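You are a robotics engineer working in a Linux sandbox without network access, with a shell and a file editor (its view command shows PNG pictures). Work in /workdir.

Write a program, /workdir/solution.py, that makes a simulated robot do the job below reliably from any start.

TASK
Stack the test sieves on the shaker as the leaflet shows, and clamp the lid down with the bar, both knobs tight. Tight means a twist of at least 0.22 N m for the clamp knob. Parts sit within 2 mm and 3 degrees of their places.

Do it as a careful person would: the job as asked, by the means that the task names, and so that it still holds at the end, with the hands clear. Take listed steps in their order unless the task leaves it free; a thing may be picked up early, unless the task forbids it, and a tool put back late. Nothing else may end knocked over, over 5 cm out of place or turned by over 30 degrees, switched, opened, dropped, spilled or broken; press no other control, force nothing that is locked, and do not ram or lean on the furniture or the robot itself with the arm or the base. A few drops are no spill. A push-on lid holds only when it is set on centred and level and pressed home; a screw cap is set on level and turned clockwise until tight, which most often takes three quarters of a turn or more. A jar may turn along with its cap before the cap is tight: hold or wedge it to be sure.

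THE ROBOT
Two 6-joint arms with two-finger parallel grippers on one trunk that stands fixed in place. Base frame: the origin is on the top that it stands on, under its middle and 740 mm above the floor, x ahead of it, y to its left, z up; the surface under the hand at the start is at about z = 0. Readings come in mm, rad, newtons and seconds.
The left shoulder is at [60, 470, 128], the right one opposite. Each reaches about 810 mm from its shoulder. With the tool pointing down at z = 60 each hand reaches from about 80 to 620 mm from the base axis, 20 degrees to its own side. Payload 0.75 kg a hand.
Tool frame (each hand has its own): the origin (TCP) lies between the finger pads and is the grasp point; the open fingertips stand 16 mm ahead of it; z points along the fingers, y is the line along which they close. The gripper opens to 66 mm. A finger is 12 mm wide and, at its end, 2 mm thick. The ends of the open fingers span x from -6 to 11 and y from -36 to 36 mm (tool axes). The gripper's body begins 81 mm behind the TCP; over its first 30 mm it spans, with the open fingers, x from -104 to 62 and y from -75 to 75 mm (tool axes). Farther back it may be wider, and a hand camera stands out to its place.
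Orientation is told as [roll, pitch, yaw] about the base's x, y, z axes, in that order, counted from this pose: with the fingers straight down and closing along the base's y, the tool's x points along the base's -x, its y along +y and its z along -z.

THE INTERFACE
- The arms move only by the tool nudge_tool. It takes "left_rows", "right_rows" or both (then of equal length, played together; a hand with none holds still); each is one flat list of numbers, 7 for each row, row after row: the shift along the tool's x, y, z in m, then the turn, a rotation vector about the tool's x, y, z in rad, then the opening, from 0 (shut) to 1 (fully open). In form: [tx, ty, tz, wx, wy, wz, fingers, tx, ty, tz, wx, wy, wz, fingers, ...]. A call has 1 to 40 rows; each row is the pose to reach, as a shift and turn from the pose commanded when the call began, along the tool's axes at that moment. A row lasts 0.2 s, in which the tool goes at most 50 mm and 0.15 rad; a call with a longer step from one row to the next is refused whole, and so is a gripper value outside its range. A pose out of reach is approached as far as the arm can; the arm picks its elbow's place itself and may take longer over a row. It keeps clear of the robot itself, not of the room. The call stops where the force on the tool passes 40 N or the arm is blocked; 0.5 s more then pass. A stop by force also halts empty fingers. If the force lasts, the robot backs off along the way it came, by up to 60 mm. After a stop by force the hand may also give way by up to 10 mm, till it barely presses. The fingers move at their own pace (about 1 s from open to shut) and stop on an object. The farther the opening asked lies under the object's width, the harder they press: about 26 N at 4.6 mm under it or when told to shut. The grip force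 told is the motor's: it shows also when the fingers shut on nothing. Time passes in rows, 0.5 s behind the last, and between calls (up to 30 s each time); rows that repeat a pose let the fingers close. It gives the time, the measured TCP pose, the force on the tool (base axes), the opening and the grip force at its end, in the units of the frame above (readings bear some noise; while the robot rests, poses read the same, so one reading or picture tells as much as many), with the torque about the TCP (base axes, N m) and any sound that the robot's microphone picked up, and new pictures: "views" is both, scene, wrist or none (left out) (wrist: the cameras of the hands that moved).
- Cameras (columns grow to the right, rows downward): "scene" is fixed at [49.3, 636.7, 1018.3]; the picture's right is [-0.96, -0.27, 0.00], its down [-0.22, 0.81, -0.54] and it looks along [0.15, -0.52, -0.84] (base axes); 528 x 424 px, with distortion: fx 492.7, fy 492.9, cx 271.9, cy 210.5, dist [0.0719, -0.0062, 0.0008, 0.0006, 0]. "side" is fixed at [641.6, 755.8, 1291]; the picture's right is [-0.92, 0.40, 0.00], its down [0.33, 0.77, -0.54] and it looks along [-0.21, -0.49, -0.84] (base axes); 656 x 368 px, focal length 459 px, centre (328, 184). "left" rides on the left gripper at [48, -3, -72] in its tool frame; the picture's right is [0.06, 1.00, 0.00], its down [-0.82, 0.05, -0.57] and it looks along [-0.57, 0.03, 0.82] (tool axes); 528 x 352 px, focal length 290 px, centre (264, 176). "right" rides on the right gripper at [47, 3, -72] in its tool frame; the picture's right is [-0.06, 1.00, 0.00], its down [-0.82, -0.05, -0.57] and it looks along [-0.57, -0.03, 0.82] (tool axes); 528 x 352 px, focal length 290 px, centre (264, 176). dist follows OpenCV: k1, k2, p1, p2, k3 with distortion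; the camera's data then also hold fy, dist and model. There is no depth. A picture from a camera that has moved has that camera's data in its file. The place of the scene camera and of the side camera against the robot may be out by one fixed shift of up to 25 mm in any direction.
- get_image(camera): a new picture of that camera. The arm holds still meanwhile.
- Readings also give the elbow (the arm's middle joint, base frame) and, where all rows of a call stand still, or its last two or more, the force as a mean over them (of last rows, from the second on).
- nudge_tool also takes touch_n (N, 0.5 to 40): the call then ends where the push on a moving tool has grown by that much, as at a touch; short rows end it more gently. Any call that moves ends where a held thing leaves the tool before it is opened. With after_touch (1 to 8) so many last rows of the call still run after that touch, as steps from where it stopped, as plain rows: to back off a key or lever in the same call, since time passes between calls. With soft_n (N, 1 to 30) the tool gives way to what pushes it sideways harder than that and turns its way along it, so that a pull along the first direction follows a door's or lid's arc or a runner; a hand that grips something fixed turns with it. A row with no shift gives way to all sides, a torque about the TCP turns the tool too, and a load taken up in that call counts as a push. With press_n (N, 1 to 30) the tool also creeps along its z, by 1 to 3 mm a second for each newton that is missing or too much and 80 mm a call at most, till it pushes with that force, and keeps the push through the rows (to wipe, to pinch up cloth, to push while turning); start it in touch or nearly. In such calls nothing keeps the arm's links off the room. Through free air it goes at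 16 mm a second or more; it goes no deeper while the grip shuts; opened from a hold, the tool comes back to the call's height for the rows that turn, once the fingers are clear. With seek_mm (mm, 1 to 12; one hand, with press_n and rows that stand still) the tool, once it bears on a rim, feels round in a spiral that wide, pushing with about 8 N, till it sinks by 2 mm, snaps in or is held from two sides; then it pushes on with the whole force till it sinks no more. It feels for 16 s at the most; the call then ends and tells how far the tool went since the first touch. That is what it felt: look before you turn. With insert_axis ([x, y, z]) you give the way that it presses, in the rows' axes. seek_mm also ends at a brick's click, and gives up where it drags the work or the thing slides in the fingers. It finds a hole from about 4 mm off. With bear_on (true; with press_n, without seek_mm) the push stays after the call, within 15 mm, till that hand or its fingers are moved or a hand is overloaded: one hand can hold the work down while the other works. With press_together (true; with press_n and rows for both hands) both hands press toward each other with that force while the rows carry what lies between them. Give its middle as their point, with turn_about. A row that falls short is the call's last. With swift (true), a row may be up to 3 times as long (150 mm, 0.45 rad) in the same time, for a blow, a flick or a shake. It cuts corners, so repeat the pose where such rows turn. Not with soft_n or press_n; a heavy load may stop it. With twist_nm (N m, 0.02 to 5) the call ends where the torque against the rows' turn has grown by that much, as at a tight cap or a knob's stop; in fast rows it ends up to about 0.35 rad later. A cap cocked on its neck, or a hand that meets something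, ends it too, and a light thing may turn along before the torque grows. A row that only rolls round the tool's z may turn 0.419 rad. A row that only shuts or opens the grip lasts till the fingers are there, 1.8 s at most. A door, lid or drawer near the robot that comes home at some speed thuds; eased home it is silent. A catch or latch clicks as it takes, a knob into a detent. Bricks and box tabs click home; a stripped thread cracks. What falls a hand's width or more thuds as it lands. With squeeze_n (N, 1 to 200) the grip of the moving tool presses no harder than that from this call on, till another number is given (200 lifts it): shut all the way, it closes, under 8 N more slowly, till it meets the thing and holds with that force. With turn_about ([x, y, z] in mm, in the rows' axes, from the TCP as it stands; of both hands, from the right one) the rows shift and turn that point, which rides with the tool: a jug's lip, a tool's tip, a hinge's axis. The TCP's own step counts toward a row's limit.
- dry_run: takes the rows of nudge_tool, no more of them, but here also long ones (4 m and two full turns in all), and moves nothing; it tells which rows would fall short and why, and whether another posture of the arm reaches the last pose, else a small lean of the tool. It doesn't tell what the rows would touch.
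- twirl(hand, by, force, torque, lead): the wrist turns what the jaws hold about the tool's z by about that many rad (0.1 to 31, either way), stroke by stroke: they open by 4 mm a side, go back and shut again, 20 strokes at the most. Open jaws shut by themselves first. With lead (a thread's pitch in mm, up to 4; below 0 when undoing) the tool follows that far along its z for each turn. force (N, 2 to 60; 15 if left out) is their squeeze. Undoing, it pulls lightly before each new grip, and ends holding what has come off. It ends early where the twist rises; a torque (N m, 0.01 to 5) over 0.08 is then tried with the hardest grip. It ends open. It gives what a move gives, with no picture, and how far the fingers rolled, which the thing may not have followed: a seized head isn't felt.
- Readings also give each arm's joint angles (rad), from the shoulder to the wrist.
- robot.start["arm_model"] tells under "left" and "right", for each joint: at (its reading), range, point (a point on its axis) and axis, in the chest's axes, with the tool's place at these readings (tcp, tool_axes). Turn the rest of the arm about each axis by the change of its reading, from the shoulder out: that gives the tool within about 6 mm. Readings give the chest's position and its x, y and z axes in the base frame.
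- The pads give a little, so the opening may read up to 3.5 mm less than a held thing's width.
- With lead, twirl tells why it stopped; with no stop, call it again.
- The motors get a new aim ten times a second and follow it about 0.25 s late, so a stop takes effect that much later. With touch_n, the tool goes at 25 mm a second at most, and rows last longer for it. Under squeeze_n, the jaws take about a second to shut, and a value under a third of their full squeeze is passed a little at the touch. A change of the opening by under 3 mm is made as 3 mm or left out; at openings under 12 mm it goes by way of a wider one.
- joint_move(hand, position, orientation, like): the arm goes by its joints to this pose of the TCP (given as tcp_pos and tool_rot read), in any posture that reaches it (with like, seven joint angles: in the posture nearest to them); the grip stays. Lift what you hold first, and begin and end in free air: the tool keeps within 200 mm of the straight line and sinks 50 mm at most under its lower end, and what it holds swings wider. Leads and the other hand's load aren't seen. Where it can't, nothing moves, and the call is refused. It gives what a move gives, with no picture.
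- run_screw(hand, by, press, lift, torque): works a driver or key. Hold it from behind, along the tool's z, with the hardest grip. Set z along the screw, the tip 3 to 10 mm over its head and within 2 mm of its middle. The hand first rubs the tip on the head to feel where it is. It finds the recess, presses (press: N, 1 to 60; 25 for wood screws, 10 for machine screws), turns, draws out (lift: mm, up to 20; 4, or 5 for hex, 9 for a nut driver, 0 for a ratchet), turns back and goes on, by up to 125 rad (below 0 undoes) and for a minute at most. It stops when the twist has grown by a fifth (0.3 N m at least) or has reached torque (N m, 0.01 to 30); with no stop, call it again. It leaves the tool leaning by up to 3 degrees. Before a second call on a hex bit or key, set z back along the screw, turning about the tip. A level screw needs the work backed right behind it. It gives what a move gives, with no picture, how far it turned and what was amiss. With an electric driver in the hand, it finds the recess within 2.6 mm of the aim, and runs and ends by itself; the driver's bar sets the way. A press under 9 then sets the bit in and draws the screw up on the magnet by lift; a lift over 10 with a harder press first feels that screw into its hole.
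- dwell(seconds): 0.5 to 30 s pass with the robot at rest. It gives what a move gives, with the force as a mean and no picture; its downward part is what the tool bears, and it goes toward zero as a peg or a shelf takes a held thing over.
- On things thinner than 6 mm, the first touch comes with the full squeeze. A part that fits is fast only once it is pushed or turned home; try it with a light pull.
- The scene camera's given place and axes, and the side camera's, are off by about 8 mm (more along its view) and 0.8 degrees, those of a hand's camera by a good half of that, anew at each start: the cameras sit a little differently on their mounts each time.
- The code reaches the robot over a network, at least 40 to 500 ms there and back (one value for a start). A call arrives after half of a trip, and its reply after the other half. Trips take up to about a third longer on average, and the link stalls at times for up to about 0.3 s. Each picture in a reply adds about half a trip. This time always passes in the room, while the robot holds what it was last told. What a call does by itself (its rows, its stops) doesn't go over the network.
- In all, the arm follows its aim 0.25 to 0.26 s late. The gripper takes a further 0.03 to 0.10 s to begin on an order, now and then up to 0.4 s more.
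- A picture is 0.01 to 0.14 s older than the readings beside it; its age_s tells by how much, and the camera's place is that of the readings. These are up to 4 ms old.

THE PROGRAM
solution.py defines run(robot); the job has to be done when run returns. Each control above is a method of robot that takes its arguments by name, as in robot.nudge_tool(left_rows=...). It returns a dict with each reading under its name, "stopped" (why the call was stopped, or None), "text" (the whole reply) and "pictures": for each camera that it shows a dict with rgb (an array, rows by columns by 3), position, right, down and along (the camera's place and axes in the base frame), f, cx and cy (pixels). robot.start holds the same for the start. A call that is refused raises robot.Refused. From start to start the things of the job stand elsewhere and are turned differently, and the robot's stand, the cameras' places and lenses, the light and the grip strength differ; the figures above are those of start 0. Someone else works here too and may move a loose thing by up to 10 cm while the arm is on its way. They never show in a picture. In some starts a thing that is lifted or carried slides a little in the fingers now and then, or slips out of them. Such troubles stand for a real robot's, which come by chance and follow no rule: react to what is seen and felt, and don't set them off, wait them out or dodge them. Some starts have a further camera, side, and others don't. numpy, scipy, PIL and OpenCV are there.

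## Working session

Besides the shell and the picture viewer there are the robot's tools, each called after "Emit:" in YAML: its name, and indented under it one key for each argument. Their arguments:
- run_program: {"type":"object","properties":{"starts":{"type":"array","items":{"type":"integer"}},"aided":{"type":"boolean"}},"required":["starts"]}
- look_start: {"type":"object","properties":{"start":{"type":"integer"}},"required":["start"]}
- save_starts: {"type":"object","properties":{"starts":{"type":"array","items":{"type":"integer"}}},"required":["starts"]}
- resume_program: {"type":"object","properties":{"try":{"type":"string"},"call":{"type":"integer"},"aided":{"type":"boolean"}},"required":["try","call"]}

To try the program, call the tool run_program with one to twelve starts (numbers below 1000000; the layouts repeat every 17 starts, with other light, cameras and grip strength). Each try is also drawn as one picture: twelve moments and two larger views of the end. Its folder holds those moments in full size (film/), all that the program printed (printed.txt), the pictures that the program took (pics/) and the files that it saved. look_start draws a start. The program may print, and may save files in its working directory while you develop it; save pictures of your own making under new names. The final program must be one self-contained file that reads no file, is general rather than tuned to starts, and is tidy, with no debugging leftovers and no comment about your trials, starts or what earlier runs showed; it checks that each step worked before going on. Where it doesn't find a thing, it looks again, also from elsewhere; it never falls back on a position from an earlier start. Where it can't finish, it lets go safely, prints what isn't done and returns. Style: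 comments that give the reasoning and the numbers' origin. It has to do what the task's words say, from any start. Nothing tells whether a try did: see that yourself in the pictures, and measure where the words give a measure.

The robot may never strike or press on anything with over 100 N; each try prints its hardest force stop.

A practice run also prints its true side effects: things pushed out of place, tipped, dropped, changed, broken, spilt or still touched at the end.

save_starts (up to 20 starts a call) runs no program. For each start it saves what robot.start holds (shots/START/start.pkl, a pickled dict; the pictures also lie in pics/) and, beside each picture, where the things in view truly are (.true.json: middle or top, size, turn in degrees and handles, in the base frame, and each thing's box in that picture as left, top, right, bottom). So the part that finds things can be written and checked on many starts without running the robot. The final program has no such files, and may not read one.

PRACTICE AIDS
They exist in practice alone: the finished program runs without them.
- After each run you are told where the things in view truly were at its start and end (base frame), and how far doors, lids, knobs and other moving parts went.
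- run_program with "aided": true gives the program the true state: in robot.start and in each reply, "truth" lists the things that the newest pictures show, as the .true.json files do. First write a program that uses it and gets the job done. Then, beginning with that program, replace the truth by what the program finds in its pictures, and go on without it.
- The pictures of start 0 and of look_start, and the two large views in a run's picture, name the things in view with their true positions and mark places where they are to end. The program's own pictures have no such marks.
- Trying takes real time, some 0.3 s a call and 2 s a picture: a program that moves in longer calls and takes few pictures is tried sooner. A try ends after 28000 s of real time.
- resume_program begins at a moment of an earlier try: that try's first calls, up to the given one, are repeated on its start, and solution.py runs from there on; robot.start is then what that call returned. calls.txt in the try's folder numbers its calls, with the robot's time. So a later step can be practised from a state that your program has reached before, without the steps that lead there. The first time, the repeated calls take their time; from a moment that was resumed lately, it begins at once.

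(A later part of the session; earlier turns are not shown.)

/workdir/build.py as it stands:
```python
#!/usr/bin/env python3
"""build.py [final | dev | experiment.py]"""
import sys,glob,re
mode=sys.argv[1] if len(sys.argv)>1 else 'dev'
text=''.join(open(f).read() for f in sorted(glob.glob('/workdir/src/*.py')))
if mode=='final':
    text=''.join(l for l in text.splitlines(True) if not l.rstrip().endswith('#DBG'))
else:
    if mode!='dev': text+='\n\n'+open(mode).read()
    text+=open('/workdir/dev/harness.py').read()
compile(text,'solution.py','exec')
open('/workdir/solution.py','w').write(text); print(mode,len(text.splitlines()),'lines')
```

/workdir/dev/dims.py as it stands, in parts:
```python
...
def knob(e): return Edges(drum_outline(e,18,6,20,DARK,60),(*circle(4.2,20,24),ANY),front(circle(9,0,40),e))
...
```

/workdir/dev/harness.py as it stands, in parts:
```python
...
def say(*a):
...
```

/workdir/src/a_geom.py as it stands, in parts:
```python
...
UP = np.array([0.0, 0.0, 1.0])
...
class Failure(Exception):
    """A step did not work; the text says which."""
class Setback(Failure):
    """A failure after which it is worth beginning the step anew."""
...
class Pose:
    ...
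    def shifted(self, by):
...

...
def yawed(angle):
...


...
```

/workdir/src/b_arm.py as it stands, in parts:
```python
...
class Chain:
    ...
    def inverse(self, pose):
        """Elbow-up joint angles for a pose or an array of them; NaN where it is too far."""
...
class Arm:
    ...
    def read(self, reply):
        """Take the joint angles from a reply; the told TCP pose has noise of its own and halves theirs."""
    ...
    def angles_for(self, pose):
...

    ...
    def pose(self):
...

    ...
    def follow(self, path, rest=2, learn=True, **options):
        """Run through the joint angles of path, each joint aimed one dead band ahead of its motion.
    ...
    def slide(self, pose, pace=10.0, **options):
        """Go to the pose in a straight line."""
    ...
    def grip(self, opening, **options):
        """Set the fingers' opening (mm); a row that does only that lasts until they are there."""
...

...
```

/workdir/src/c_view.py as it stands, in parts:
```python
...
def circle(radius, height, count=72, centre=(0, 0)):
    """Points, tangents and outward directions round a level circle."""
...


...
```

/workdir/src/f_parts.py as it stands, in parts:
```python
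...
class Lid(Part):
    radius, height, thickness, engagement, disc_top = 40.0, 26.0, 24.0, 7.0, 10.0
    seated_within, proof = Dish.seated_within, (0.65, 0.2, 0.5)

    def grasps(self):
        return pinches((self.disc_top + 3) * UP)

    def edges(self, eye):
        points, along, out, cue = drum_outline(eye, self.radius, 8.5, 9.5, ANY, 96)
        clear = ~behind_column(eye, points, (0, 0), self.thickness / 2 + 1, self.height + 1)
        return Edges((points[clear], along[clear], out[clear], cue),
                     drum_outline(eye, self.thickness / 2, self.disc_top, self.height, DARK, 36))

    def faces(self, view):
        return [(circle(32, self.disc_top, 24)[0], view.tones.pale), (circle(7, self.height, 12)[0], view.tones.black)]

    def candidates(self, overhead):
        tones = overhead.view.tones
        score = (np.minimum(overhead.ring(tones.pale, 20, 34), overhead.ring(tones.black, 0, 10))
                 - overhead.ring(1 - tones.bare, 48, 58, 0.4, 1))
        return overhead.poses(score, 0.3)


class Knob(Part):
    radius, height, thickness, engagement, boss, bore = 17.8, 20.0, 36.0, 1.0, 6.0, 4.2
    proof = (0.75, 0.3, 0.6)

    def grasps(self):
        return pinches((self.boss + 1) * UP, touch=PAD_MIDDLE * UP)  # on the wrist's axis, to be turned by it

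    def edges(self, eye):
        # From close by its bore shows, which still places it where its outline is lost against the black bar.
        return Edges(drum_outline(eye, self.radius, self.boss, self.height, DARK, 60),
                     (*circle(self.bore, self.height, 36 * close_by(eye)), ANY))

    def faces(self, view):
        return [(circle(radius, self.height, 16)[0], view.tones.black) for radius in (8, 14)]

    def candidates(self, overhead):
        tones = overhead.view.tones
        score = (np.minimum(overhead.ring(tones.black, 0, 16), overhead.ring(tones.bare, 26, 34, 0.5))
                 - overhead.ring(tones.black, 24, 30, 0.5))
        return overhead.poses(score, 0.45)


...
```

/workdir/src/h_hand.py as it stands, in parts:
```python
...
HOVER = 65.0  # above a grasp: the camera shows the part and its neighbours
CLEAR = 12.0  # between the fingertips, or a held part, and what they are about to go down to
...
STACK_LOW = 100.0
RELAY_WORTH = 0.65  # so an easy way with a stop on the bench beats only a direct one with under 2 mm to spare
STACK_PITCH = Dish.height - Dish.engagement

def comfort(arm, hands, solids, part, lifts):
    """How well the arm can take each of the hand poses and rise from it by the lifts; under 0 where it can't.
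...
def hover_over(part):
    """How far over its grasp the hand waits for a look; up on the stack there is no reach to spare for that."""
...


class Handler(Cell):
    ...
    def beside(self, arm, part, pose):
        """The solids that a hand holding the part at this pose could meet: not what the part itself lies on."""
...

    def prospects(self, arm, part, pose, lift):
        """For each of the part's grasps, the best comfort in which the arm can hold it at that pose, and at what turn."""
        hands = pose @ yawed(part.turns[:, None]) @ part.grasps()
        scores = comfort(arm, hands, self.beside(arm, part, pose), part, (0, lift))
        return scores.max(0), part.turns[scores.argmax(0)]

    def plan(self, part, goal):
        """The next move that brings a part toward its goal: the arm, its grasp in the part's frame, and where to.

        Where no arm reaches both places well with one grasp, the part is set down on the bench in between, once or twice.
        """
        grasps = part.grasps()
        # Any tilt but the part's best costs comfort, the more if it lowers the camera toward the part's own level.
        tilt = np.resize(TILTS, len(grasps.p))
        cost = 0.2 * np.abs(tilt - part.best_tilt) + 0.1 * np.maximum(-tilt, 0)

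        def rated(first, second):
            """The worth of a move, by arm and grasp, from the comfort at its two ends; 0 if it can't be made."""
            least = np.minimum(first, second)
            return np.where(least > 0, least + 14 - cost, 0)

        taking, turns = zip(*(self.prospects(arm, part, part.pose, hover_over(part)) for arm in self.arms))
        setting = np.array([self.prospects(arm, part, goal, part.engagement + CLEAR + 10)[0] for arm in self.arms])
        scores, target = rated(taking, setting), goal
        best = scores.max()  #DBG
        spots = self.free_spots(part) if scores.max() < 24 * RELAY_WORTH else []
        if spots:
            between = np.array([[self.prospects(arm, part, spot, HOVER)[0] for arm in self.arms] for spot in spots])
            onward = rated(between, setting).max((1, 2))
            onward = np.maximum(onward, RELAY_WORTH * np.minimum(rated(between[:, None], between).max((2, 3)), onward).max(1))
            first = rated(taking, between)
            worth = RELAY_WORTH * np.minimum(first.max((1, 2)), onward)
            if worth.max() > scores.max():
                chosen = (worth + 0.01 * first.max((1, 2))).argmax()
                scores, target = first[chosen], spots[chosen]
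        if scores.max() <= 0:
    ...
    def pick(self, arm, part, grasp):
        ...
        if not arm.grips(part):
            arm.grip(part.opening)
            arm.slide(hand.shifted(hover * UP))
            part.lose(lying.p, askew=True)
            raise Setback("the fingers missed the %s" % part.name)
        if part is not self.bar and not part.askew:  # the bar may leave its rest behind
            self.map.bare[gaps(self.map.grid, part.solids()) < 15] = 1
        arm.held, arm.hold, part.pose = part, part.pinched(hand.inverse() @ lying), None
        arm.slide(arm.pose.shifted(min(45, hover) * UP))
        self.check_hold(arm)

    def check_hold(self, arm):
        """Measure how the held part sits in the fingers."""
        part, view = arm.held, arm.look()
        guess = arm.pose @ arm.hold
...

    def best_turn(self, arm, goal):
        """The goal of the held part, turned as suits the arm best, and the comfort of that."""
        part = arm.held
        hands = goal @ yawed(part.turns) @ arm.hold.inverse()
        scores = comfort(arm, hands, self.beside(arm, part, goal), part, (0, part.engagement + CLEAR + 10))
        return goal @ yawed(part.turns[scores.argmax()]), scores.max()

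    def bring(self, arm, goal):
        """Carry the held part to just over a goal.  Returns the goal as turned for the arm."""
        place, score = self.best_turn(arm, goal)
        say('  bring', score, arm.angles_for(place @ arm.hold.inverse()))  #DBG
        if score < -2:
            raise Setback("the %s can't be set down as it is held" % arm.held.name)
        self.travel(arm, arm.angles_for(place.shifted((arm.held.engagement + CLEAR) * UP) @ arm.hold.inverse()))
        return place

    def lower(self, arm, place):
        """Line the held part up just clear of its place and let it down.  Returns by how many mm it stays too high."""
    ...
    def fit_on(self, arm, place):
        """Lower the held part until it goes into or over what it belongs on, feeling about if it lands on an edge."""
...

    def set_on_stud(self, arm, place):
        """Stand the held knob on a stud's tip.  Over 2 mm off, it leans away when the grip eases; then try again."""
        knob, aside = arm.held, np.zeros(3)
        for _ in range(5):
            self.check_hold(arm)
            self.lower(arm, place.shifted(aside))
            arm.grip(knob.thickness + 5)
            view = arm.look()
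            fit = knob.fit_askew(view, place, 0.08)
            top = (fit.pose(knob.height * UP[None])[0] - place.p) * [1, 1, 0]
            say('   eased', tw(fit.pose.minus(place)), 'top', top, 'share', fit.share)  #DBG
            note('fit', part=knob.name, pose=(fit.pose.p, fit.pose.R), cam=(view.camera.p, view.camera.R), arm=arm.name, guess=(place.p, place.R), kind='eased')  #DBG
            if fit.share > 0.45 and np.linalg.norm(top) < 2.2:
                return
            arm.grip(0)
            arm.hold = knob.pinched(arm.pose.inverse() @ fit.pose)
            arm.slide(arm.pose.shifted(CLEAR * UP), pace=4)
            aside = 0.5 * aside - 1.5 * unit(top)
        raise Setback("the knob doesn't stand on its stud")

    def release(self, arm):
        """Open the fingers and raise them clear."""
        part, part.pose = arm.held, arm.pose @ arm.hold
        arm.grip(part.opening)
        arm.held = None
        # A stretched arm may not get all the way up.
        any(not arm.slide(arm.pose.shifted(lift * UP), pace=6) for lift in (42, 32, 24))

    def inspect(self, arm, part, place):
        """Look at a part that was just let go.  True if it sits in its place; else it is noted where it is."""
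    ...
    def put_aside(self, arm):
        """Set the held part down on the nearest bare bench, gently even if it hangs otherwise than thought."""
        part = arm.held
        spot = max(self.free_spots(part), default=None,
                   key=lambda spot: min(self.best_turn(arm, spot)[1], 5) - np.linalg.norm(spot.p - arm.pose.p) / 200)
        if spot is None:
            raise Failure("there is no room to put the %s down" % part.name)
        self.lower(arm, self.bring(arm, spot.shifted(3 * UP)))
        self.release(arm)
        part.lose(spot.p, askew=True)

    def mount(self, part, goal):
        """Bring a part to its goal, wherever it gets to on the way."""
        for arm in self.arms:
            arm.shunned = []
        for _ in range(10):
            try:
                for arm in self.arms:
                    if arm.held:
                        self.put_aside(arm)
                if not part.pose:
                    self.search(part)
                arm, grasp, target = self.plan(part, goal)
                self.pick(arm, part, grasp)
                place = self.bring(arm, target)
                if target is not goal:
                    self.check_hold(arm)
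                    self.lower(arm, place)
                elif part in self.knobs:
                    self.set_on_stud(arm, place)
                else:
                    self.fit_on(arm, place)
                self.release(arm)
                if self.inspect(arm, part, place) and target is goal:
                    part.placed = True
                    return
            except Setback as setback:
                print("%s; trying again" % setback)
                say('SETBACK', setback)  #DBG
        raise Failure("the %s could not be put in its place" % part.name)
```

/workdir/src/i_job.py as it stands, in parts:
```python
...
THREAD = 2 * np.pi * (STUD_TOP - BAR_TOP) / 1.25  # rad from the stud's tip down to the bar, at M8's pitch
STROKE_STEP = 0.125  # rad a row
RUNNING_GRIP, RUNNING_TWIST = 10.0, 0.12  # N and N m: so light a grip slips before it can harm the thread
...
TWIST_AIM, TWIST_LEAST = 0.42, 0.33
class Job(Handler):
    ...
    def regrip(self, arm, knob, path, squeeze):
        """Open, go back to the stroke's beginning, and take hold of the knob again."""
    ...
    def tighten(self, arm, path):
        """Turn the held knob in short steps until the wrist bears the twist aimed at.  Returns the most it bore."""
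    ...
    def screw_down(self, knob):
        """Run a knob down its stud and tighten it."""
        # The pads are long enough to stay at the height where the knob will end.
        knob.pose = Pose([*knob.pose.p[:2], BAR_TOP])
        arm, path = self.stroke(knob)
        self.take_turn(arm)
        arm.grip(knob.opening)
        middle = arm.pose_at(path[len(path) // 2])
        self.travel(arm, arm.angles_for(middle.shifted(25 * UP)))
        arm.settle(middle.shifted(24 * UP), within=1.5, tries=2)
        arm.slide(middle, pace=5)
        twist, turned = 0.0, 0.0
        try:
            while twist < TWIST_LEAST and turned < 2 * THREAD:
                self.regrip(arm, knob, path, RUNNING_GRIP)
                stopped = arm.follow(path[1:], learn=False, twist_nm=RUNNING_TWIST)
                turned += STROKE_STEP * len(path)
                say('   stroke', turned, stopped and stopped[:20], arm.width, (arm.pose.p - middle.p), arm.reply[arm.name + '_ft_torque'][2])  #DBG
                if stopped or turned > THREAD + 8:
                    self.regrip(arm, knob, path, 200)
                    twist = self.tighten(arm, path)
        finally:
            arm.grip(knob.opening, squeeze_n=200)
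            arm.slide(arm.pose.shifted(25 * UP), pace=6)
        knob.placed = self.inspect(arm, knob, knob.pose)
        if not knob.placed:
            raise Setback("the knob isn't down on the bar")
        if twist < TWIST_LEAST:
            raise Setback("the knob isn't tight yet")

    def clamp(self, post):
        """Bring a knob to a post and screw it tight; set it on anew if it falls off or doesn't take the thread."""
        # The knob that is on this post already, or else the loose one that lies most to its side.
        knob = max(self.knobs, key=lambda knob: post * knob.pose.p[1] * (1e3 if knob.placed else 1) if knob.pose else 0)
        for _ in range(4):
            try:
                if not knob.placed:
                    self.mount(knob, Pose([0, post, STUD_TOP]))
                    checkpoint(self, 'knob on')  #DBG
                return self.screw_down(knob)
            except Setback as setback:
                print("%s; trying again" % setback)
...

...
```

```bash
cd /workdir && cat > dev/sub.py <<'E'
def sub(path, old, new):
    path='/workdir/src/'+path
    s=open(path).read(); assert s.count(old)==1,(path,old,s.count(old)); open(path,'w').write(s.replace(old,new))
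def between(path, first, last, new):
    """replace from the start of `first` up to the start of `last`"""
    path='/workdir/src/'+path
    s=open(path).read(); assert s.count(first)==1,(path,first,s.count(first)); a=s.index(first); b=s.index(last,a+1) if last else len(s)
    open(path,'w').write(s[:a]+new+s[b:])
E
python - <<'E'
exec(open('/workdir/dev/sub.py').read())
sub('f_parts.py','(0.65, 0.2, 0.5)','(0.7, 0.65, 0.6)')
sub('f_parts.py','proof = (0.75, 0.3, 0.6)','proof = (0.76, 0.5, 0.6)\n    turned = 0.0  # rad that the hand has given it since it was set on its stud')
sub('h_hand.py','''STACK_PITCH = Dish''','''STARTING_TURN = np.radians(np.arange(0, 31, 10))  # 0.3 rad is enough for a knob to take the thread
STACK_PITCH = Dish''')
between('h_hand.py','    def prospects(','    def plan(','''    def prospects(self, arm, part, pose, grasps, lift):
        """For each grasp, the best comfort in which the arm can hold the part at that pose, and at what turn of it."""
        hands = pose @ yawed(part.turns[:, None]) @ grasps
        scores = comfort(arm, hands, self.beside(arm, part, pose), part, (0, lift))
        if part in self.knobs and pose.p[2] > STACK_LOW:  # on its stud, there must be room to turn it on
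            scores = np.min([np.roll(scores, steps, 0) for steps in range(len(STARTING_TURN))], 0)
        return scores.max(0), part.turns[scores.argmax(0)]

''')
sub('h_hand.py','self.prospects(arm, part, part.pose, hover_over(part))','self.prospects(arm, part, part.pose, grasps, hover_over(part))')
sub('h_hand.py','self.prospects(arm, part, goal, part.engagement + CLEAR + 10)[0]','self.prospects(arm, part, goal, grasps, part.engagement + CLEAR + 10)[0]')
sub('h_hand.py','self.prospects(arm, part, spot, HOVER)','self.prospects(arm, part, spot, grasps, HOVER)')
between('h_hand.py','    def best_turn(','    def bring(','''    def best_turn(self, arm, goal):
        """The goal of the held part, turned as suits the arm best, and the comfort of that."""
        [score], [angle] = self.prospects(arm, arm.held, goal, arm.hold.inverse(), arm.held.engagement + CLEAR + 10)
        return goal @ yawed(angle), score

''')
between('h_hand.py','    def set_on_stud(','    def release(','''    def start_on_stud(self, arm, place):
        """Stand the held knob on a stud's tip and turn it a little, feeling about until a pull shows that it has taken.

        The thread takes within some 2 mm of the middle.  Then the soft arm gives way and the hand stays down.
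        """
        for aside in np.vstack([np.zeros((2, 3)), circle(2, 0, 6)[0], circle(3.8, 0, 9)[0]]):
            self.check_hold(arm)
            self.lower(arm, place.shifted(aside - 1.5 * UP))
            hands = place.shifted(aside - 3 * UP) @ yawed(-STARTING_TURN) @ arm.hold.inverse()
            arm.follow(arm.angles_for(hands), learn=False)
            down = arm.pose
            arm.slide(down.shifted(7 * UP), pace=3, learn=False)
            say('   pulled', aside, (down @ arm.hold).p - place.p, 'rise', arm.pose.p[2] - down.p[2])  #DBG
            if arm.pose.p[2] < down.p[2] + 3:
                arm.slide(down, pace=3, learn=False)
                arm.held.turned = 0.0
                return
        raise Setback("the knob doesn't take the thread")

''')
sub('h_hand.py','''                elif part in self.knobs:
                    self.set_on_stud(arm, place)
                else:
                    self.fit_on(arm, place)
                self.release(arm)
                if self.inspect(arm, part, place) and target is goal:
                    part.placed = True
                    return
''','''                    self.release(arm)
                    self.inspect(arm, part, place)
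                elif part in self.knobs:
                    self.start_on_stud(arm, place)
                    self.release(arm)
                    part.pose, part.placed, part.askew = place, True, False
                else:
                    self.fit_on(arm, place)
                    self.release(arm)
                    part.placed = self.inspect(arm, part, place)
                if part.placed:
                    return
''')
sub('h_hand.py','''        arm.slide(arm.pose.shifted(min(45, hover) * UP))
        self.check_hold(arm)
''','''        arm.slide(arm.pose.shifted(min(45, hover) * UP))
        if arm.pose.p[2] < hand.p[2] + 10:
            self.release(arm)
            raise Setback("the %s doesn't come up" % part.name)
        self.check_hold(arm)
''')
sub('i_job.py','''        twist, turned = 0.0, 0.0
        try:
            while twist < TWIST_LEAST and turned < 2 * THREAD:''','''        twist, limit = 0.0, max(THREAD, knob.turned) + 0.5 * THREAD
        try:
            while twist < TWIST_LEAST and knob.turned < limit:''')
sub('i_job.py','''                turned += STROKE_STEP * len(path)
                say('   stroke', turned,''','''                knob.turned += STROKE_STEP * np.abs(path - arm.q).sum(1).argmin()
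                say('   stroke', knob.turned,''')
sub('i_job.py','if stopped or turned > THREAD + 8:','if stopped or knob.turned > THREAD + 8:')
between('i_job.py','        knob.placed = self.inspect(arm, knob, knob.pose)','    def clamp(','''        if twist < TWIST_LEAST:
            raise Setback("the knob isn't tight yet")
        # A knob that stops early is cocked, or the bar under it is.
        if knob.turned < 0.8 * THREAD and not self.inspect(arm, knob, knob.pose):
            raise Failure("a knob is stuck above its place")

''')
E
sed -n 60,100p src/i_job.py
```

```text
                break
        say('   twists', np.round(twists, 2))  #DBG
        return held

    def screw_down(self, knob):
        """Run a knob down its stud and tighten it."""
        # The pads are long enough to stay at the height where the knob will end.
        knob.pose = Pose([*knob.pose.p[:2], BAR_TOP])
        arm, path = self.stroke(knob)
        self.take_turn(arm)
        arm.grip(knob.opening)
        middle = arm.pose_at(path[len(path) // 2])
        self.travel(arm, arm.angles_for(middle.shifted(25 * UP)))
        arm.settle(middle.shifted(24 * UP), within=1.5, tries=2)
        arm.slide(middle, pace=5)
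        twist, limit = 0.0, max(THREAD, knob.turned) + 0.5 * THREAD
        try:
            while twist < TWIST_LEAST and knob.turned < limit:
                self.regrip(arm, knob, path, RUNNING_GRIP)
                stopped = arm.follow(path[1:], learn=False, twist_nm=RUNNING_TWIST)
                knob.turned += STROKE_STEP * np.abs(path - arm.q).sum(1).argmin()
                say('   stroke', knob.turned, stopped and stopped[:20], arm.width, (arm.pose.p - middle.p), arm.reply[arm.name + '_ft_torque'][2])  #DBG
                if stopped or knob.turned > THREAD + 8:
                    self.regrip(arm, knob, path, 200)
                    twist = self.tighten(arm, path)
        finally:
            arm.grip(knob.opening, squeeze_n=200)
            arm.slide(arm.pose.shifted(25 * UP), pace=6)
        if twist < TWIST_LEAST:
            raise Setback("the knob isn't tight yet")
        # A knob that stops early is cocked, or the bar under it is.
        if knob.turned < 0.8 * THREAD and not self.inspect(arm, knob, knob.pose):
            raise Failure("a knob is stuck above its place")

    def clamp(self, post):
        """Bring a knob to a post and screw it tight; set it on anew if it falls off or doesn't take the thread."""
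        # The knob that is on this post already, or else the loose one that lies most to its side.
        knob = max(self.knobs, key=lambda knob: post * knob.pose.p[1] * (1e3 if knob.placed else 1) if knob.pose else 0)
        for _ in range(4):
            try:
                if not knob.placed:
```

```bash
cd /workdir && python - <<'E'
exec(open('/workdir/dev/sub.py').read())
between('i_job.py','        twist, limit = 0.0','        finally:\n            arm.grip(knob.opening, squeeze_n=200)','''        try:
            # What is left of the thread, and half of it again for what slips.
            for _ in range(1 + int((max(THREAD - knob.turned, 0) + THREAD / 2) / (STROKE_STEP * len(path)))):
                self.regrip(arm, knob, path, RUNNING_GRIP)
                stopped = arm.follow(path[1:], learn=False, twist_nm=RUNNING_TWIST)
                knob.turned += STROKE_STEP * np.abs(path - arm.q).sum(1).argmin()
                say('   stroke', knob.turned, stopped and stopped[:20], arm.width, (arm.pose.p - middle.p), arm.reply[arm.name + '_ft_torque'][2])  #DBG
                if stopped or knob.turned > THREAD + 8:
                    self.regrip(arm, knob, path, 200)
                    if self.tighten(arm, path) > TWIST_LEAST:
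                        break
            else:
                raise Setback("the knob isn't tight yet")
''')
sub('i_job.py','''        if twist < TWIST_LEAST:
            raise Setback("the knob isn't tight yet")
        # A knob''','''        # A knob''')
E
./build.py dev
```

```text
dev 1985 lines
```

Emit:
run_program:
  starts: [20,25,26,27,31,32,33,19]
  aided: true

```text
start 20: the program ran to its end; ended at 1741 s after 759 calls; force stops 6, the hardest at 40 N; side effects: none; picture: runs/026_start20/film.png
truly, at the start (base frame, mm): sieve pan middle [363.0, -58.0, 14.0], turned 179.0 degrees; test sieve middle [105.0, 158.0, 14.0], turned 76.0 degrees; test sieve middle [165.0, 38.0, 14.0], turned 121.0 degrees; test sieve middle [572.0, 511.0, 14.0], turned -66.0 degrees; test sieve middle [167.0, -248.0, 14.0], turned 142.0 degrees; test sieve middle [336.0, 529.0, 14.0], turned -56.0 degrees; test sieve middle [383.0, 332.0, 14.0], turned 1.0 degrees; sieve lid middle [289.0, -177.0, 13.0], turned 7.0 degrees; clamp bar middle [473.0, -171.0, 20.0], turned -91.0 degrees; clamp knob middle [217.0, 400.0, 10.0], turned -14.0 degrees; clamp knob middle [280.0, 305.0, 10.0], turned -73.0 degrees; bar rest middle [473.0, -171.0, 7.0], turned -91.0 degrees
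truly, at the end (base frame, mm): sieve pan middle [328.0, 120.0, 56.0], turned 19.0 degrees; test sieve middle [328.0, 120.0, 76.0], turned -123.0 degrees; test sieve middle [327.0, 120.0, 96.0], turned -109.0 degrees; test sieve middle [327.0, 120.0, 116.0], turned -117.0 degrees; test sieve middle [327.0, 120.0, 136.0], turned -128.0 degrees; test sieve middle [327.0, 120.0, 156.0], turned 45.0 degrees; test sieve middle [328.0, 120.0, 176.0], turned 42.0 degrees; sieve lid middle [328.0, 120.0, 195.0], turned -3.0 degrees; clamp bar middle [328.0, 119.0, 214.0], turned 90.0 degrees; clamp knob middle [328.0, 198.0, 230.0], turned 59.0 degrees; clamp knob middle [328.0, 42.0, 230.0], turned 96.0 degrees; sealed pellet jar middle [638.0, -540.0, 63.0], turned -84.0 degrees; sealed pellet jar middle [658.0, -440.0, 63.0], turned -85.0 degrees
The sieves are stacked and the lid is clamped.

start 25: the program ran to its end; ended at 1075 s after 485 calls; force stops 0; side effects: none; picture: runs/026_start25/film.png
truly, at the start (base frame, mm): sieve pan middle [234.0, -182.0, 14.0], turned -1.0 degrees; test sieve middle [68.0, 146.0, 14.0], turned -173.0 degrees; test sieve middle [185.0, -295.0, 14.0], turned -156.0 degrees; test sieve middle [395.0, 206.0, 14.0], turned 3.0 degrees; test sieve middle [110.0, -132.0, 14.0], turned -85.0 degrees; test sieve middle [205.0, 387.0, 14.0], turned -62.0 degrees; test sieve middle [202.0, 153.0, 14.0], turned -4.0 degrees; sieve lid middle [230.0, -415.0, 13.0], turned -10.0 degrees; clamp bar middle [408.0, -216.0, 15.0], turned -95.0 degrees; clamp knob middle [405.0, -57.0, 10.0], turned 40.0 degrees; clamp knob middle [309.0, 239.0, 10.0], turned 85.0 degrees; bar rest middle [417.0, -330.0, 7.0],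 turned -93.0 degrees; leaflet middle [592.0, -99.0, 133.0], turned -93.0 degrees
truly, at the end (base frame, mm): sieve pan middle [278.0, -29.0, 56.0], turned 138.0 degrees; test sieve middle [278.0, -30.0, 76.0], turned -168.0 degrees; test sieve middle [279.0, -30.0, 96.0], turned 143.0 degrees; test sieve middle [279.0, -30.0, 116.0], turned 103.0 degrees; test sieve middle [278.0, -30.0, 136.0], turned -62.0 degrees; test sieve middle [102.0, 122.0, 14.0], turned 13.0 degrees; test sieve middle [202.0, 153.0, 14.0], turned -4.0 degrees; sieve lid middle [230.0, -415.0, 13.0], turned -10.0 degrees; clamp bar middle [408.0, -216.0, 15.0], turned -95.0 degrees; clamp knob middle [405.0, -57.0, 10.0], turned 40.0 degrees; clamp knob middle [309.0, 239.0, 10.0], turned 85.0 degrees; bar rest middle [417.0, -330.0, 7.0], turned -93.0 degrees; sealed pellet jar middle [608.0, -590.0, 63.0], turned -85.0 degrees
it isn't clear how the green sieve sits in the fingers; trying again
it isn't clear how the green sieve sits in the fingers; trying again
it isn't clear how the green sieve sits in the fingers; trying again
it isn't clear how the green sieve sits in the fingers; trying again
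it isn't clear how the green sieve sits in the fingers; trying again
it isn't clear how the green sieve sits in the fingers; trying again
it isn't clear how the green sieve sits in the fingers; trying again
it isn't clear how the green sieve sits in the fingers; trying again
it isn't clear how the green sieve sits in the fingers; trying again
it isn't clear how the green sieve sits in the fingers; trying again
Stopped: the green sieve could not be put in its place.  Not done: set the green sieve on; set the orange sieve on; set the lid on; lay the bar over the lid; screw the left knob tight; screw the right knob tight; check the left knob again.

start 26: the program ran to its end; ended at 1033 s after 440 calls; force stops 0; side effects: none; picture: runs/026_start26/film.png
truly, at the start (base frame, mm): sieve pan middle [111.0, -131.0, 14.0], turned 160.0 degrees; test sieve middle [444.0, 339.0, 14.0], turned -88.0 degrees; test sieve middle [249.0, -114.0, 14.0], turned -22.0 degrees; test sieve middle [372.0, 461.0, 14.0], turned 77.0 degrees; test sieve middle [291.0, -238.0, 14.0], turned 160.0 degrees; test sieve middle [224.0, 482.0, 14.0], turned 20.0 degrees; test sieve middle [164.0, 75.0, 14.0], turned 18.0 degrees; sieve lid middle [576.0, -166.0, 13.0], turned 94.0 degrees; clamp bar middle [442.0, -286.0, 14.0], turned 87.0 degrees; clamp knob middle [504.0, 481.0, 10.0], turned -145.0 degrees; clamp knob middle [445.0, 127.0, 10.0], turned 116.0 degrees; bar rest middle [452.0, -168.0, 7.0], turned -96.0 degrees
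truly, at the end (base frame, mm): sieve pan middle [328.0, 120.0, 56.0], turned 62.0 degrees; test sieve middle [328.0, 119.0, 76.0], turned 23.0 degrees; test sieve middle [328.0, 119.0, 96.0], turned 100.0 degrees; test sieve middle [328.0, 119.0, 116.0], turned -74.0 degrees; test sieve middle [329.0, 119.0, 136.0], turned -51.0 degrees; test sieve middle [328.0, 119.0, 156.0], turned 22.0 degrees; test sieve middle [328.0, 119.0, 176.0], turned 88.0 degrees; sieve lid middle [328.0, 119.0, 195.0], turned -106.0 degrees; clamp bar middle [179.0, 141.0, 6.0], turned 90.0 degrees; clamp knob middle [504.0, 481.0, 10.0], turned -145.0 degrees; clamp knob middle [445.0, 127.0, 10.0], turned 116.0 degrees; sealed pellet jar middle [638.0, -540.0, 63.0], turned -84.0 degrees; sealed pellet jar middle [658.0, -440.0, 63.0], turned -85.0 degrees
the bar doesn't go on; trying again
Stopped: the bar is nowhere to be seen.  Not done: lay the bar over the lid; screw the left knob tight; screw the right knob tight; check the left knob again.

start 27: the program ran to its end; ended at 1716 s after 729 calls; force stops 2, the hardest at 40 N; side effects: none; picture: runs/026_start27/film.png
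truly, at the start (base frame, mm): sieve pan middle [308.0, -83.0, 14.0], turned 84.0 degrees; test sieve middle [164.0, 41.0, 14.0], turned 145.0 degrees; test sieve middle [89.0, -103.0, 14.0], turned 103.0 degrees; test sieve middle [345.0, 356.0, 14.0], turned -179.0 degrees; test sieve middle [228.0, -219.0, 14.0], turned -82.0 degrees; test sieve middle [331.0, 494.0, 14.0], turned 118.0 degrees; test sieve middle [129.0, 304.0, 14.0], turned 11.0 degrees; sieve lid middle [421.0, -308.0, 13.0], turned 158.0 degrees; clamp bar middle [392.0, -167.0, 15.0], turned -4.0 degrees; clamp knob middle [424.0, 273.0, 10.0], turned 135.0 degrees; clamp knob middle [46.0, 293.0, 10.0], turned 91.0 degrees; bar rest middle [465.0, -117.0, 7.0], turned -92.0 degrees; leaflet middle [608.0, 65.0, 133.0], turned -91.0 degrees
truly, at the end (base frame, mm): sieve pan middle [327.0, 120.0, 56.0], turned -38.0 degrees; test sieve middle [328.0, 120.0, 76.0], turned 95.0 degrees; test sieve middle [329.0, 120.0, 96.0], turned -6.0 degrees; test sieve middle [329.0, 119.0, 116.0], turned 52.0 degrees; test sieve middle [328.0, 119.0, 136.0], turned 121.0 degrees; test sieve middle [328.0, 120.0, 156.0], turned -81.0 degrees; test sieve middle [328.0, 120.0, 176.0], turned -119.0 degrees; sieve lid middle [328.0, 120.0, 195.0], turned -153.0 degrees; clamp bar middle [328.0, 119.0, 214.0], turned 90.0 degrees; clamp knob middle [328.0, 42.0, 230.0], turned -142.0 degrees; clamp knob middle [328.0, 198.0, 230.0], turned 172.0 degrees; sealed pellet jar middle [638.0, -540.0, 63.0], turned -84.0 degrees; sealed pellet jar middle [658.0, -440.0, 63.0], turned -85.0 degrees
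The sieves are stacked and the lid is clamped.

start 31: the program ran to its end; ended at 296 s after 100 calls; force stops 0; side effects: none; picture: runs/026_start31/film.png
truly, at the start (base frame, mm): sieve pan middle [379.0, -224.0, 14.0], turned -93.0 degrees; test sieve middle [188.0, 160.0, 14.0], turned 155.0 degrees; test sieve middle [144.0, -145.0, 14.0], turned -122.0 degrees; test sieve middle [422.0, 275.0, 14.0], turned -171.0 degrees; test sieve middle [265.0, -160.0, 14.0], turned -98.0 degrees; test sieve middle [263.0, 447.0, 14.0], turned 162.0 degrees; test sieve middle [291.0, 281.0, 14.0], turned -77.0 degrees; sieve lid middle [223.0, -417.0, 13.0], turned 57.0 degrees; clamp bar middle [511.0, -353.0, 6.0], turned 161.0 degrees; clamp knob middle [510.0, 324.0, 10.0], turned -67.0 degrees; clamp knob middle [97.0, 187.0, 10.0], turned 6.0 degrees; bar rest middle [463.0, -230.0, 7.0], turned -90.0 degrees; leaflet middle [617.0, -36.0, 133.0], turned -92.0 degrees
truly, at the end (base frame, mm): sieve pan middle [379.0, -224.0, 14.0], turned -93.0 degrees; test sieve middle [188.0, 160.0, 14.0], turned 155.0 degrees; test sieve middle [144.0, -145.0, 14.0], turned -122.0 degrees; test sieve middle [422.0, 275.0, 14.0], turned -171.0 degrees; test sieve middle [265.0, -160.0, 14.0], turned -98.0 degrees; test sieve middle [263.0, 447.0, 14.0], turned 162.0 degrees; test sieve middle [291.0, 281.0, 14.0], turned -77.0 degrees; sieve lid middle [223.0, -417.0, 13.0], turned 57.0 degrees; clamp bar middle [511.0, -353.0, 6.0], turned 161.0 degrees; clamp knob middle [510.0, 324.0, 10.0], turned -67.0 degrees; clamp knob middle [97.0, 187.0, 10.0], turned 6.0 degrees; bar rest middle [463.0, -230.0, 7.0], turned -90.0 degrees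; sealed pellet jar middle [658.0, -540.0, 63.0], turned -85.0 degrees
Stopped: the pan is nowhere to be seen.  Not done: find the parts; set the pan on; set the purple sieve on; set the yellow sieve on; set the blue sieve on; set the red sieve on; set the green sieve on; set the orange sieve on; set the lid on; lay the bar over the lid; screw the left knob tight; screw the right knob tight; check the left knob again.

start 32: the program ran to its end; ended at 816 s after 301 calls; force stops 0; side effects: none; picture: runs/026_start32/film.png
truly, at the start (base frame, mm): sieve pan middle [116.0, -64.0, 14.0], turned 35.0 degrees; test sieve middle [224.0, 177.0, 14.0], turned -44.0 degrees; test sieve middle [113.0, -318.0, 14.0], turned -73.0 degrees; test sieve middle [400.0, 280.0, 14.0], turned -81.0 degrees; test sieve middle [470.0, -67.0, 14.0], turned -92.0 degrees; test sieve middle [178.0, 302.0, 14.0], turned -5.0 degrees; test sieve middle [388.0, 168.0, 14.0], turned -168.0 degrees; sieve lid middle [291.0, -302.0, 13.0], turned -121.0 degrees; clamp bar middle [397.0, -192.0, 6.0], turned 8.0 degrees; clamp knob middle [412.0, 416.0, 10.0], turned 162.0 degrees; clamp knob middle [486.0, 231.0, 10.0], turned -179.0 degrees; bar rest middle [463.0, -280.0, 7.0], turned -90.0 degrees; leaflet middle [652.0, -29.0, 133.0], turned -89.0 degrees
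truly, at the end (base frame, mm): sieve pan middle [328.0, -29.0, 56.0], turned -107.0 degrees; test sieve middle [327.0, -29.0, 76.0], turned 116.0 degrees; test sieve middle [328.0, -29.0, 96.0], turned 48.0 degrees; test sieve middle [328.0, -29.0, 116.0], turned 139.0 degrees; test sieve middle [328.0, -29.0, 136.0], turned 170.0 degrees; test sieve middle [327.0, -30.0, 156.0], turned 174.0 degrees; test sieve middle [327.0, -30.0, 176.0], turned -119.0 degrees; sieve lid middle [327.0, -30.0, 195.0], turned 89.0 degrees; clamp bar middle [397.0, -192.0, 6.0], turned 8.0 degrees; clamp knob middle [412.0, 416.0, 10.0], turned 162.0 degrees; clamp knob middle [486.0, 231.0, 10.0], turned -179.0 degrees; bar rest middle [463.0, -280.0, 7.0], turned -90.0 degrees
Stopped: neither arm can bring the bar to its place.  Not done: lay the bar over the lid; screw the left knob tight; screw the right knob tight; check the left knob again.

start 33: the program ran to its end; ended at 1583 s after 627 calls; force stops 0; side effects: none; picture: runs/026_start33/film.png
truly, at the start (base frame, mm): sieve pan middle [274.0, -148.0, 14.0], turned 155.0 degrees; test sieve middle [314.0, 337.0, 14.0], turned -115.0 degrees; test sieve middle [131.0, 137.0, 14.0], turned 43.0 degrees; test sieve middle [408.0, 485.0, 14.0], turned 5.0 degrees; test sieve middle [494.0, 117.0, 14.0], turned -95.0 degrees; test sieve middle [232.0, 513.0, 14.0], turned -10.0 degrees; test sieve middle [453.0, 249.0, 14.0], turned -114.0 degrees; sieve lid middle [331.0, -296.0, 13.0], turned -46.0 degrees; clamp bar middle [485.0, -211.0, 16.0], turned -96.0 degrees; clamp knob middle [428.0, 395.0, 10.0], turned 10.0 degrees; clamp knob middle [531.0, 426.0, 10.0], turned -115.0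 degrees; sealed pellet jar middle [638.0, -540.0, 63.0], turned -84.0 degrees; sealed pellet jar middle [658.0, -440.0, 63.0], turned -85.0 degrees
truly, at the end (base frame, mm): sieve pan middle [328.0, 119.0, 56.0], turned 75.0 degrees; test sieve middle [328.0, 119.0, 76.0], turned 35.0 degrees; test sieve middle [328.0, 119.0, 96.0], turned -169.0 degrees; test sieve middle [328.0, 120.0, 116.0], turned -144.0 degrees; test sieve middle [328.0, 120.0, 136.0], turned 165.0 degrees; test sieve middle [328.0, 120.0, 156.0], turned -19.0 degrees; test sieve middle [328.0, 120.0, 176.0], turned -142.0 degrees; sieve lid middle [328.0, 120.0, 195.0], turned -47.0 degrees; clamp bar middle [328.0, 120.0, 214.0], turned 90.0 degrees; clamp knob middle [328.0, 42.0, 230.0], turned 94.0 degrees; clamp knob middle [328.0, 198.0, 230.0], turned -104.0 degrees; sealed pellet jar middle [638.0, -540.0, 63.0], turned -84.0 degrees
the bar is not where it was; trying again
The sieves are stacked and the lid is clamped.

start 19: the program ran to its end; ended at 1803 s after 665 calls; force stops 1, the hardest at 40 N; side effects: none; picture: runs/026_start19/film.png
truly, at the start (base frame, mm): sieve pan middle [449.0, 21.0, 14.0], turned 161.0 degrees; test sieve middle [302.0, 279.0, 14.0], turned 101.0 degrees; test sieve middle [180.0, -358.0, 14.0], turned -108.0 degrees; test sieve middle [458.0, 207.0, 14.0], turned 101.0 degrees; test sieve middle [152.0, -218.0, 14.0], turned -154.0 degrees; test sieve middle [195.0, 87.0, 14.0], turned 102.0 degrees; test sieve middle [104.0, 293.0, 14.0], turned -173.0 degrees; sieve lid middle [120.0, -30.0, 13.0], turned -156.0 degrees; clamp bar middle [344.0, -368.0, 6.0], turned -72.0 degrees; clamp knob middle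 [212.0, 391.0, 10.0], turned 74.0 degrees; clamp knob middle [420.0, 433.0, 10.0], turned -52.0 degrees; bar rest middle [463.0, -230.0, 7.0], turned -90.0 degrees
truly, at the end (base frame, mm): sieve pan middle [328.0, 20.0, 56.0], turned -110.0 degrees; test sieve middle [328.0, 20.0, 76.0], turned -28.0 degrees; test sieve middle [328.0, 20.0, 96.0], turned 42.0 degrees; test sieve middle [328.0, 19.0, 116.0], turned -163.0 degrees; test sieve middle [328.0, 19.0, 136.0], turned 26.0 degrees; test sieve middle [328.0, 20.0, 156.0], turned 169.0 degrees; test sieve middle [328.0, 20.0, 176.0], turned 29.0 degrees; sieve lid middle [328.0, 20.0, 195.0], turned 135.0 degrees; clamp bar middle [328.0, 21.0, 214.0], turned 90.0 degrees; clamp knob middle [328.0, -58.0, 230.0], turned 154.0 degrees; clamp knob middle [328.0, 98.0, 230.0], turned 125.0 degrees; bar rest middle [463.0, -230.0, 7.0], turned -90.0 degrees; sealed pellet jar middle [658.0, -540.0, 63.0], turned -85.0 degrees
the pan is not where it was; trying again
it isn't clear how the orange sieve sits in the fingers; trying again
it isn't clear how the orange sieve sits in the fingers; trying again
The sieves are stacked and the lid is clamped.
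```

```bash
cd /workdir; for s in 20 27 19; do echo == $s; grep -n -B3 -A2 '!!' runs/026_start$s/say.txt | grep -v 'share.* iv' | grep -v 'twist' | grep -B2 -A1 -i 'force' | cut -c1-220 | head -40; done; grep -h pulled runs/026*/say.txt | cut -c1-120
```

```text
== 20
597-[566]    stroke 5.25 None 33.5 [ 0.07  0.07 -2.82] 0.14
598-[574]    stroke 10.5 None 33.5 [ 1.08 -0.62 -3.38] 0.09
599:[581]    !! nudge_tool stopped in row 7 (left hand): the force on the tool passed its limit at 40 N (the readings are from after the stop); the commanded pose is now the measured one []
600-[581]    stroke 13.88 stopped in row 7 (le 33.8 [ 0.2   0.24 -3.75] -0.07
--
606:[645]    !! nudge_tool stopped in row 21 (left hand): the torque grew by the amount asked; the commanded pose is now the measured one []
607-[645]    stroke 37.38 stopped in row 21 (l 34.3 [ 0.29 -0.47 -0.91] -0.24
608:[715]    !! nudge_tool stopped in row 3 (left hand): the force on the tool passed its limit at 40 N (the readings are from after the stop); the commanded pose is now the measured one []
609:[721]    !! nudge_tool stopped in row 3 (left hand): the force on the tool passed its limit at 40 N (the readings are from after the stop); the commanded pose is now the measured one []
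610:[723]    !! nudge_tool stopped in row 3 (left hand): the force on the tool passed its limit at 40 N (the readings are from after the stop); the commanded pose is now the measured one []
611:[725]    !! nudge_tool stopped in row 3 (left hand): the force on the tool passed its limit at 40 N (the readings are from after the stop); the commanded pose is now the measured one []
612:[727]    !! nudge_tool stopped in row 3 (left hand): the force on the tool passed its limit at 40 N (the readings are from after the stop); the commanded pose is now the measured one []
614-  0.03  0.   -0.04 -0.1 ]
== 27
642-[601]    stroke 10.5 None 32.1 [ 0.19 -0.01 -5.67] 0.08
643-[609]    stroke 15.75 None 34.3 [-0.08 -0.23 -0.52] 0.04
644:[616]    !! nudge_tool stopped in row 4 (left hand): the force on the tool passed its limit at 40 N (the readings are from after the stop); the commanded pose is now the measured one []
645-[616]    stroke 16.0 stopped in row 4 (le 32.8 [-0.14 -0.72 -4.36] -0.1
646:[634]    !! nudge_tool stopped in row 3 (left hand): the force on the tool passed its limit at 40 N (the readings are from after the stop); the commanded pose is now the measured one []
648-[652]    stroke 21.25 None 35.0 [-0.29  0.05 -3.4 ] 0.03
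== 19
561-[532]    route 18 [[-114, 371, 71], [120, 194, 76], [153, 96, 192], [29, -49, 283], [-3, -75, 266]]
562-[537]   hold  [64. 65.] w 34.7 [ 0.16 -0.01 -0.03  0.06 -0.07 -0.2 ] share 0.89
563:[541]    !! nudge_tool stopped in row 5 (left hand): the force on the tool passed its limit at 40 N (the readings are from after the stop); the commanded pose is now the measured one []
564-[542]    over [ 2.01 -1.61  1.06] down [ 1.86 -1.07  1.79 -0.43 -0.38  0.14]
[435]    pulled [0. 0. 0.] [ 0.64 -0.4   0.19] rise 0.28
[544]    pulled [0. 0. 0.] [ 0.76  0.16 -0.46] rise 0.17
[430]    pulled [0. 0. 0.] [ 0.32 -0.03  0.47] rise 0.19
[551]    pulled [0. 0. 0.] [0.35 0.17 1.24] rise 0.35
[451]    pulled [0. 0. 0.] [-0.72  0.16 -0.45] rise 0.01
[578]    pulled [0. 0. 0.] [-0.44 -0.53  0.47] rise 0.01
[364]    pulled [0. 0. 0.] [ 0.42 -0.29  0.22] rise 0.18
[470]    pulled [0. 0. 0.] [ 0.51 -0.45  1.12] rise -0.08
```

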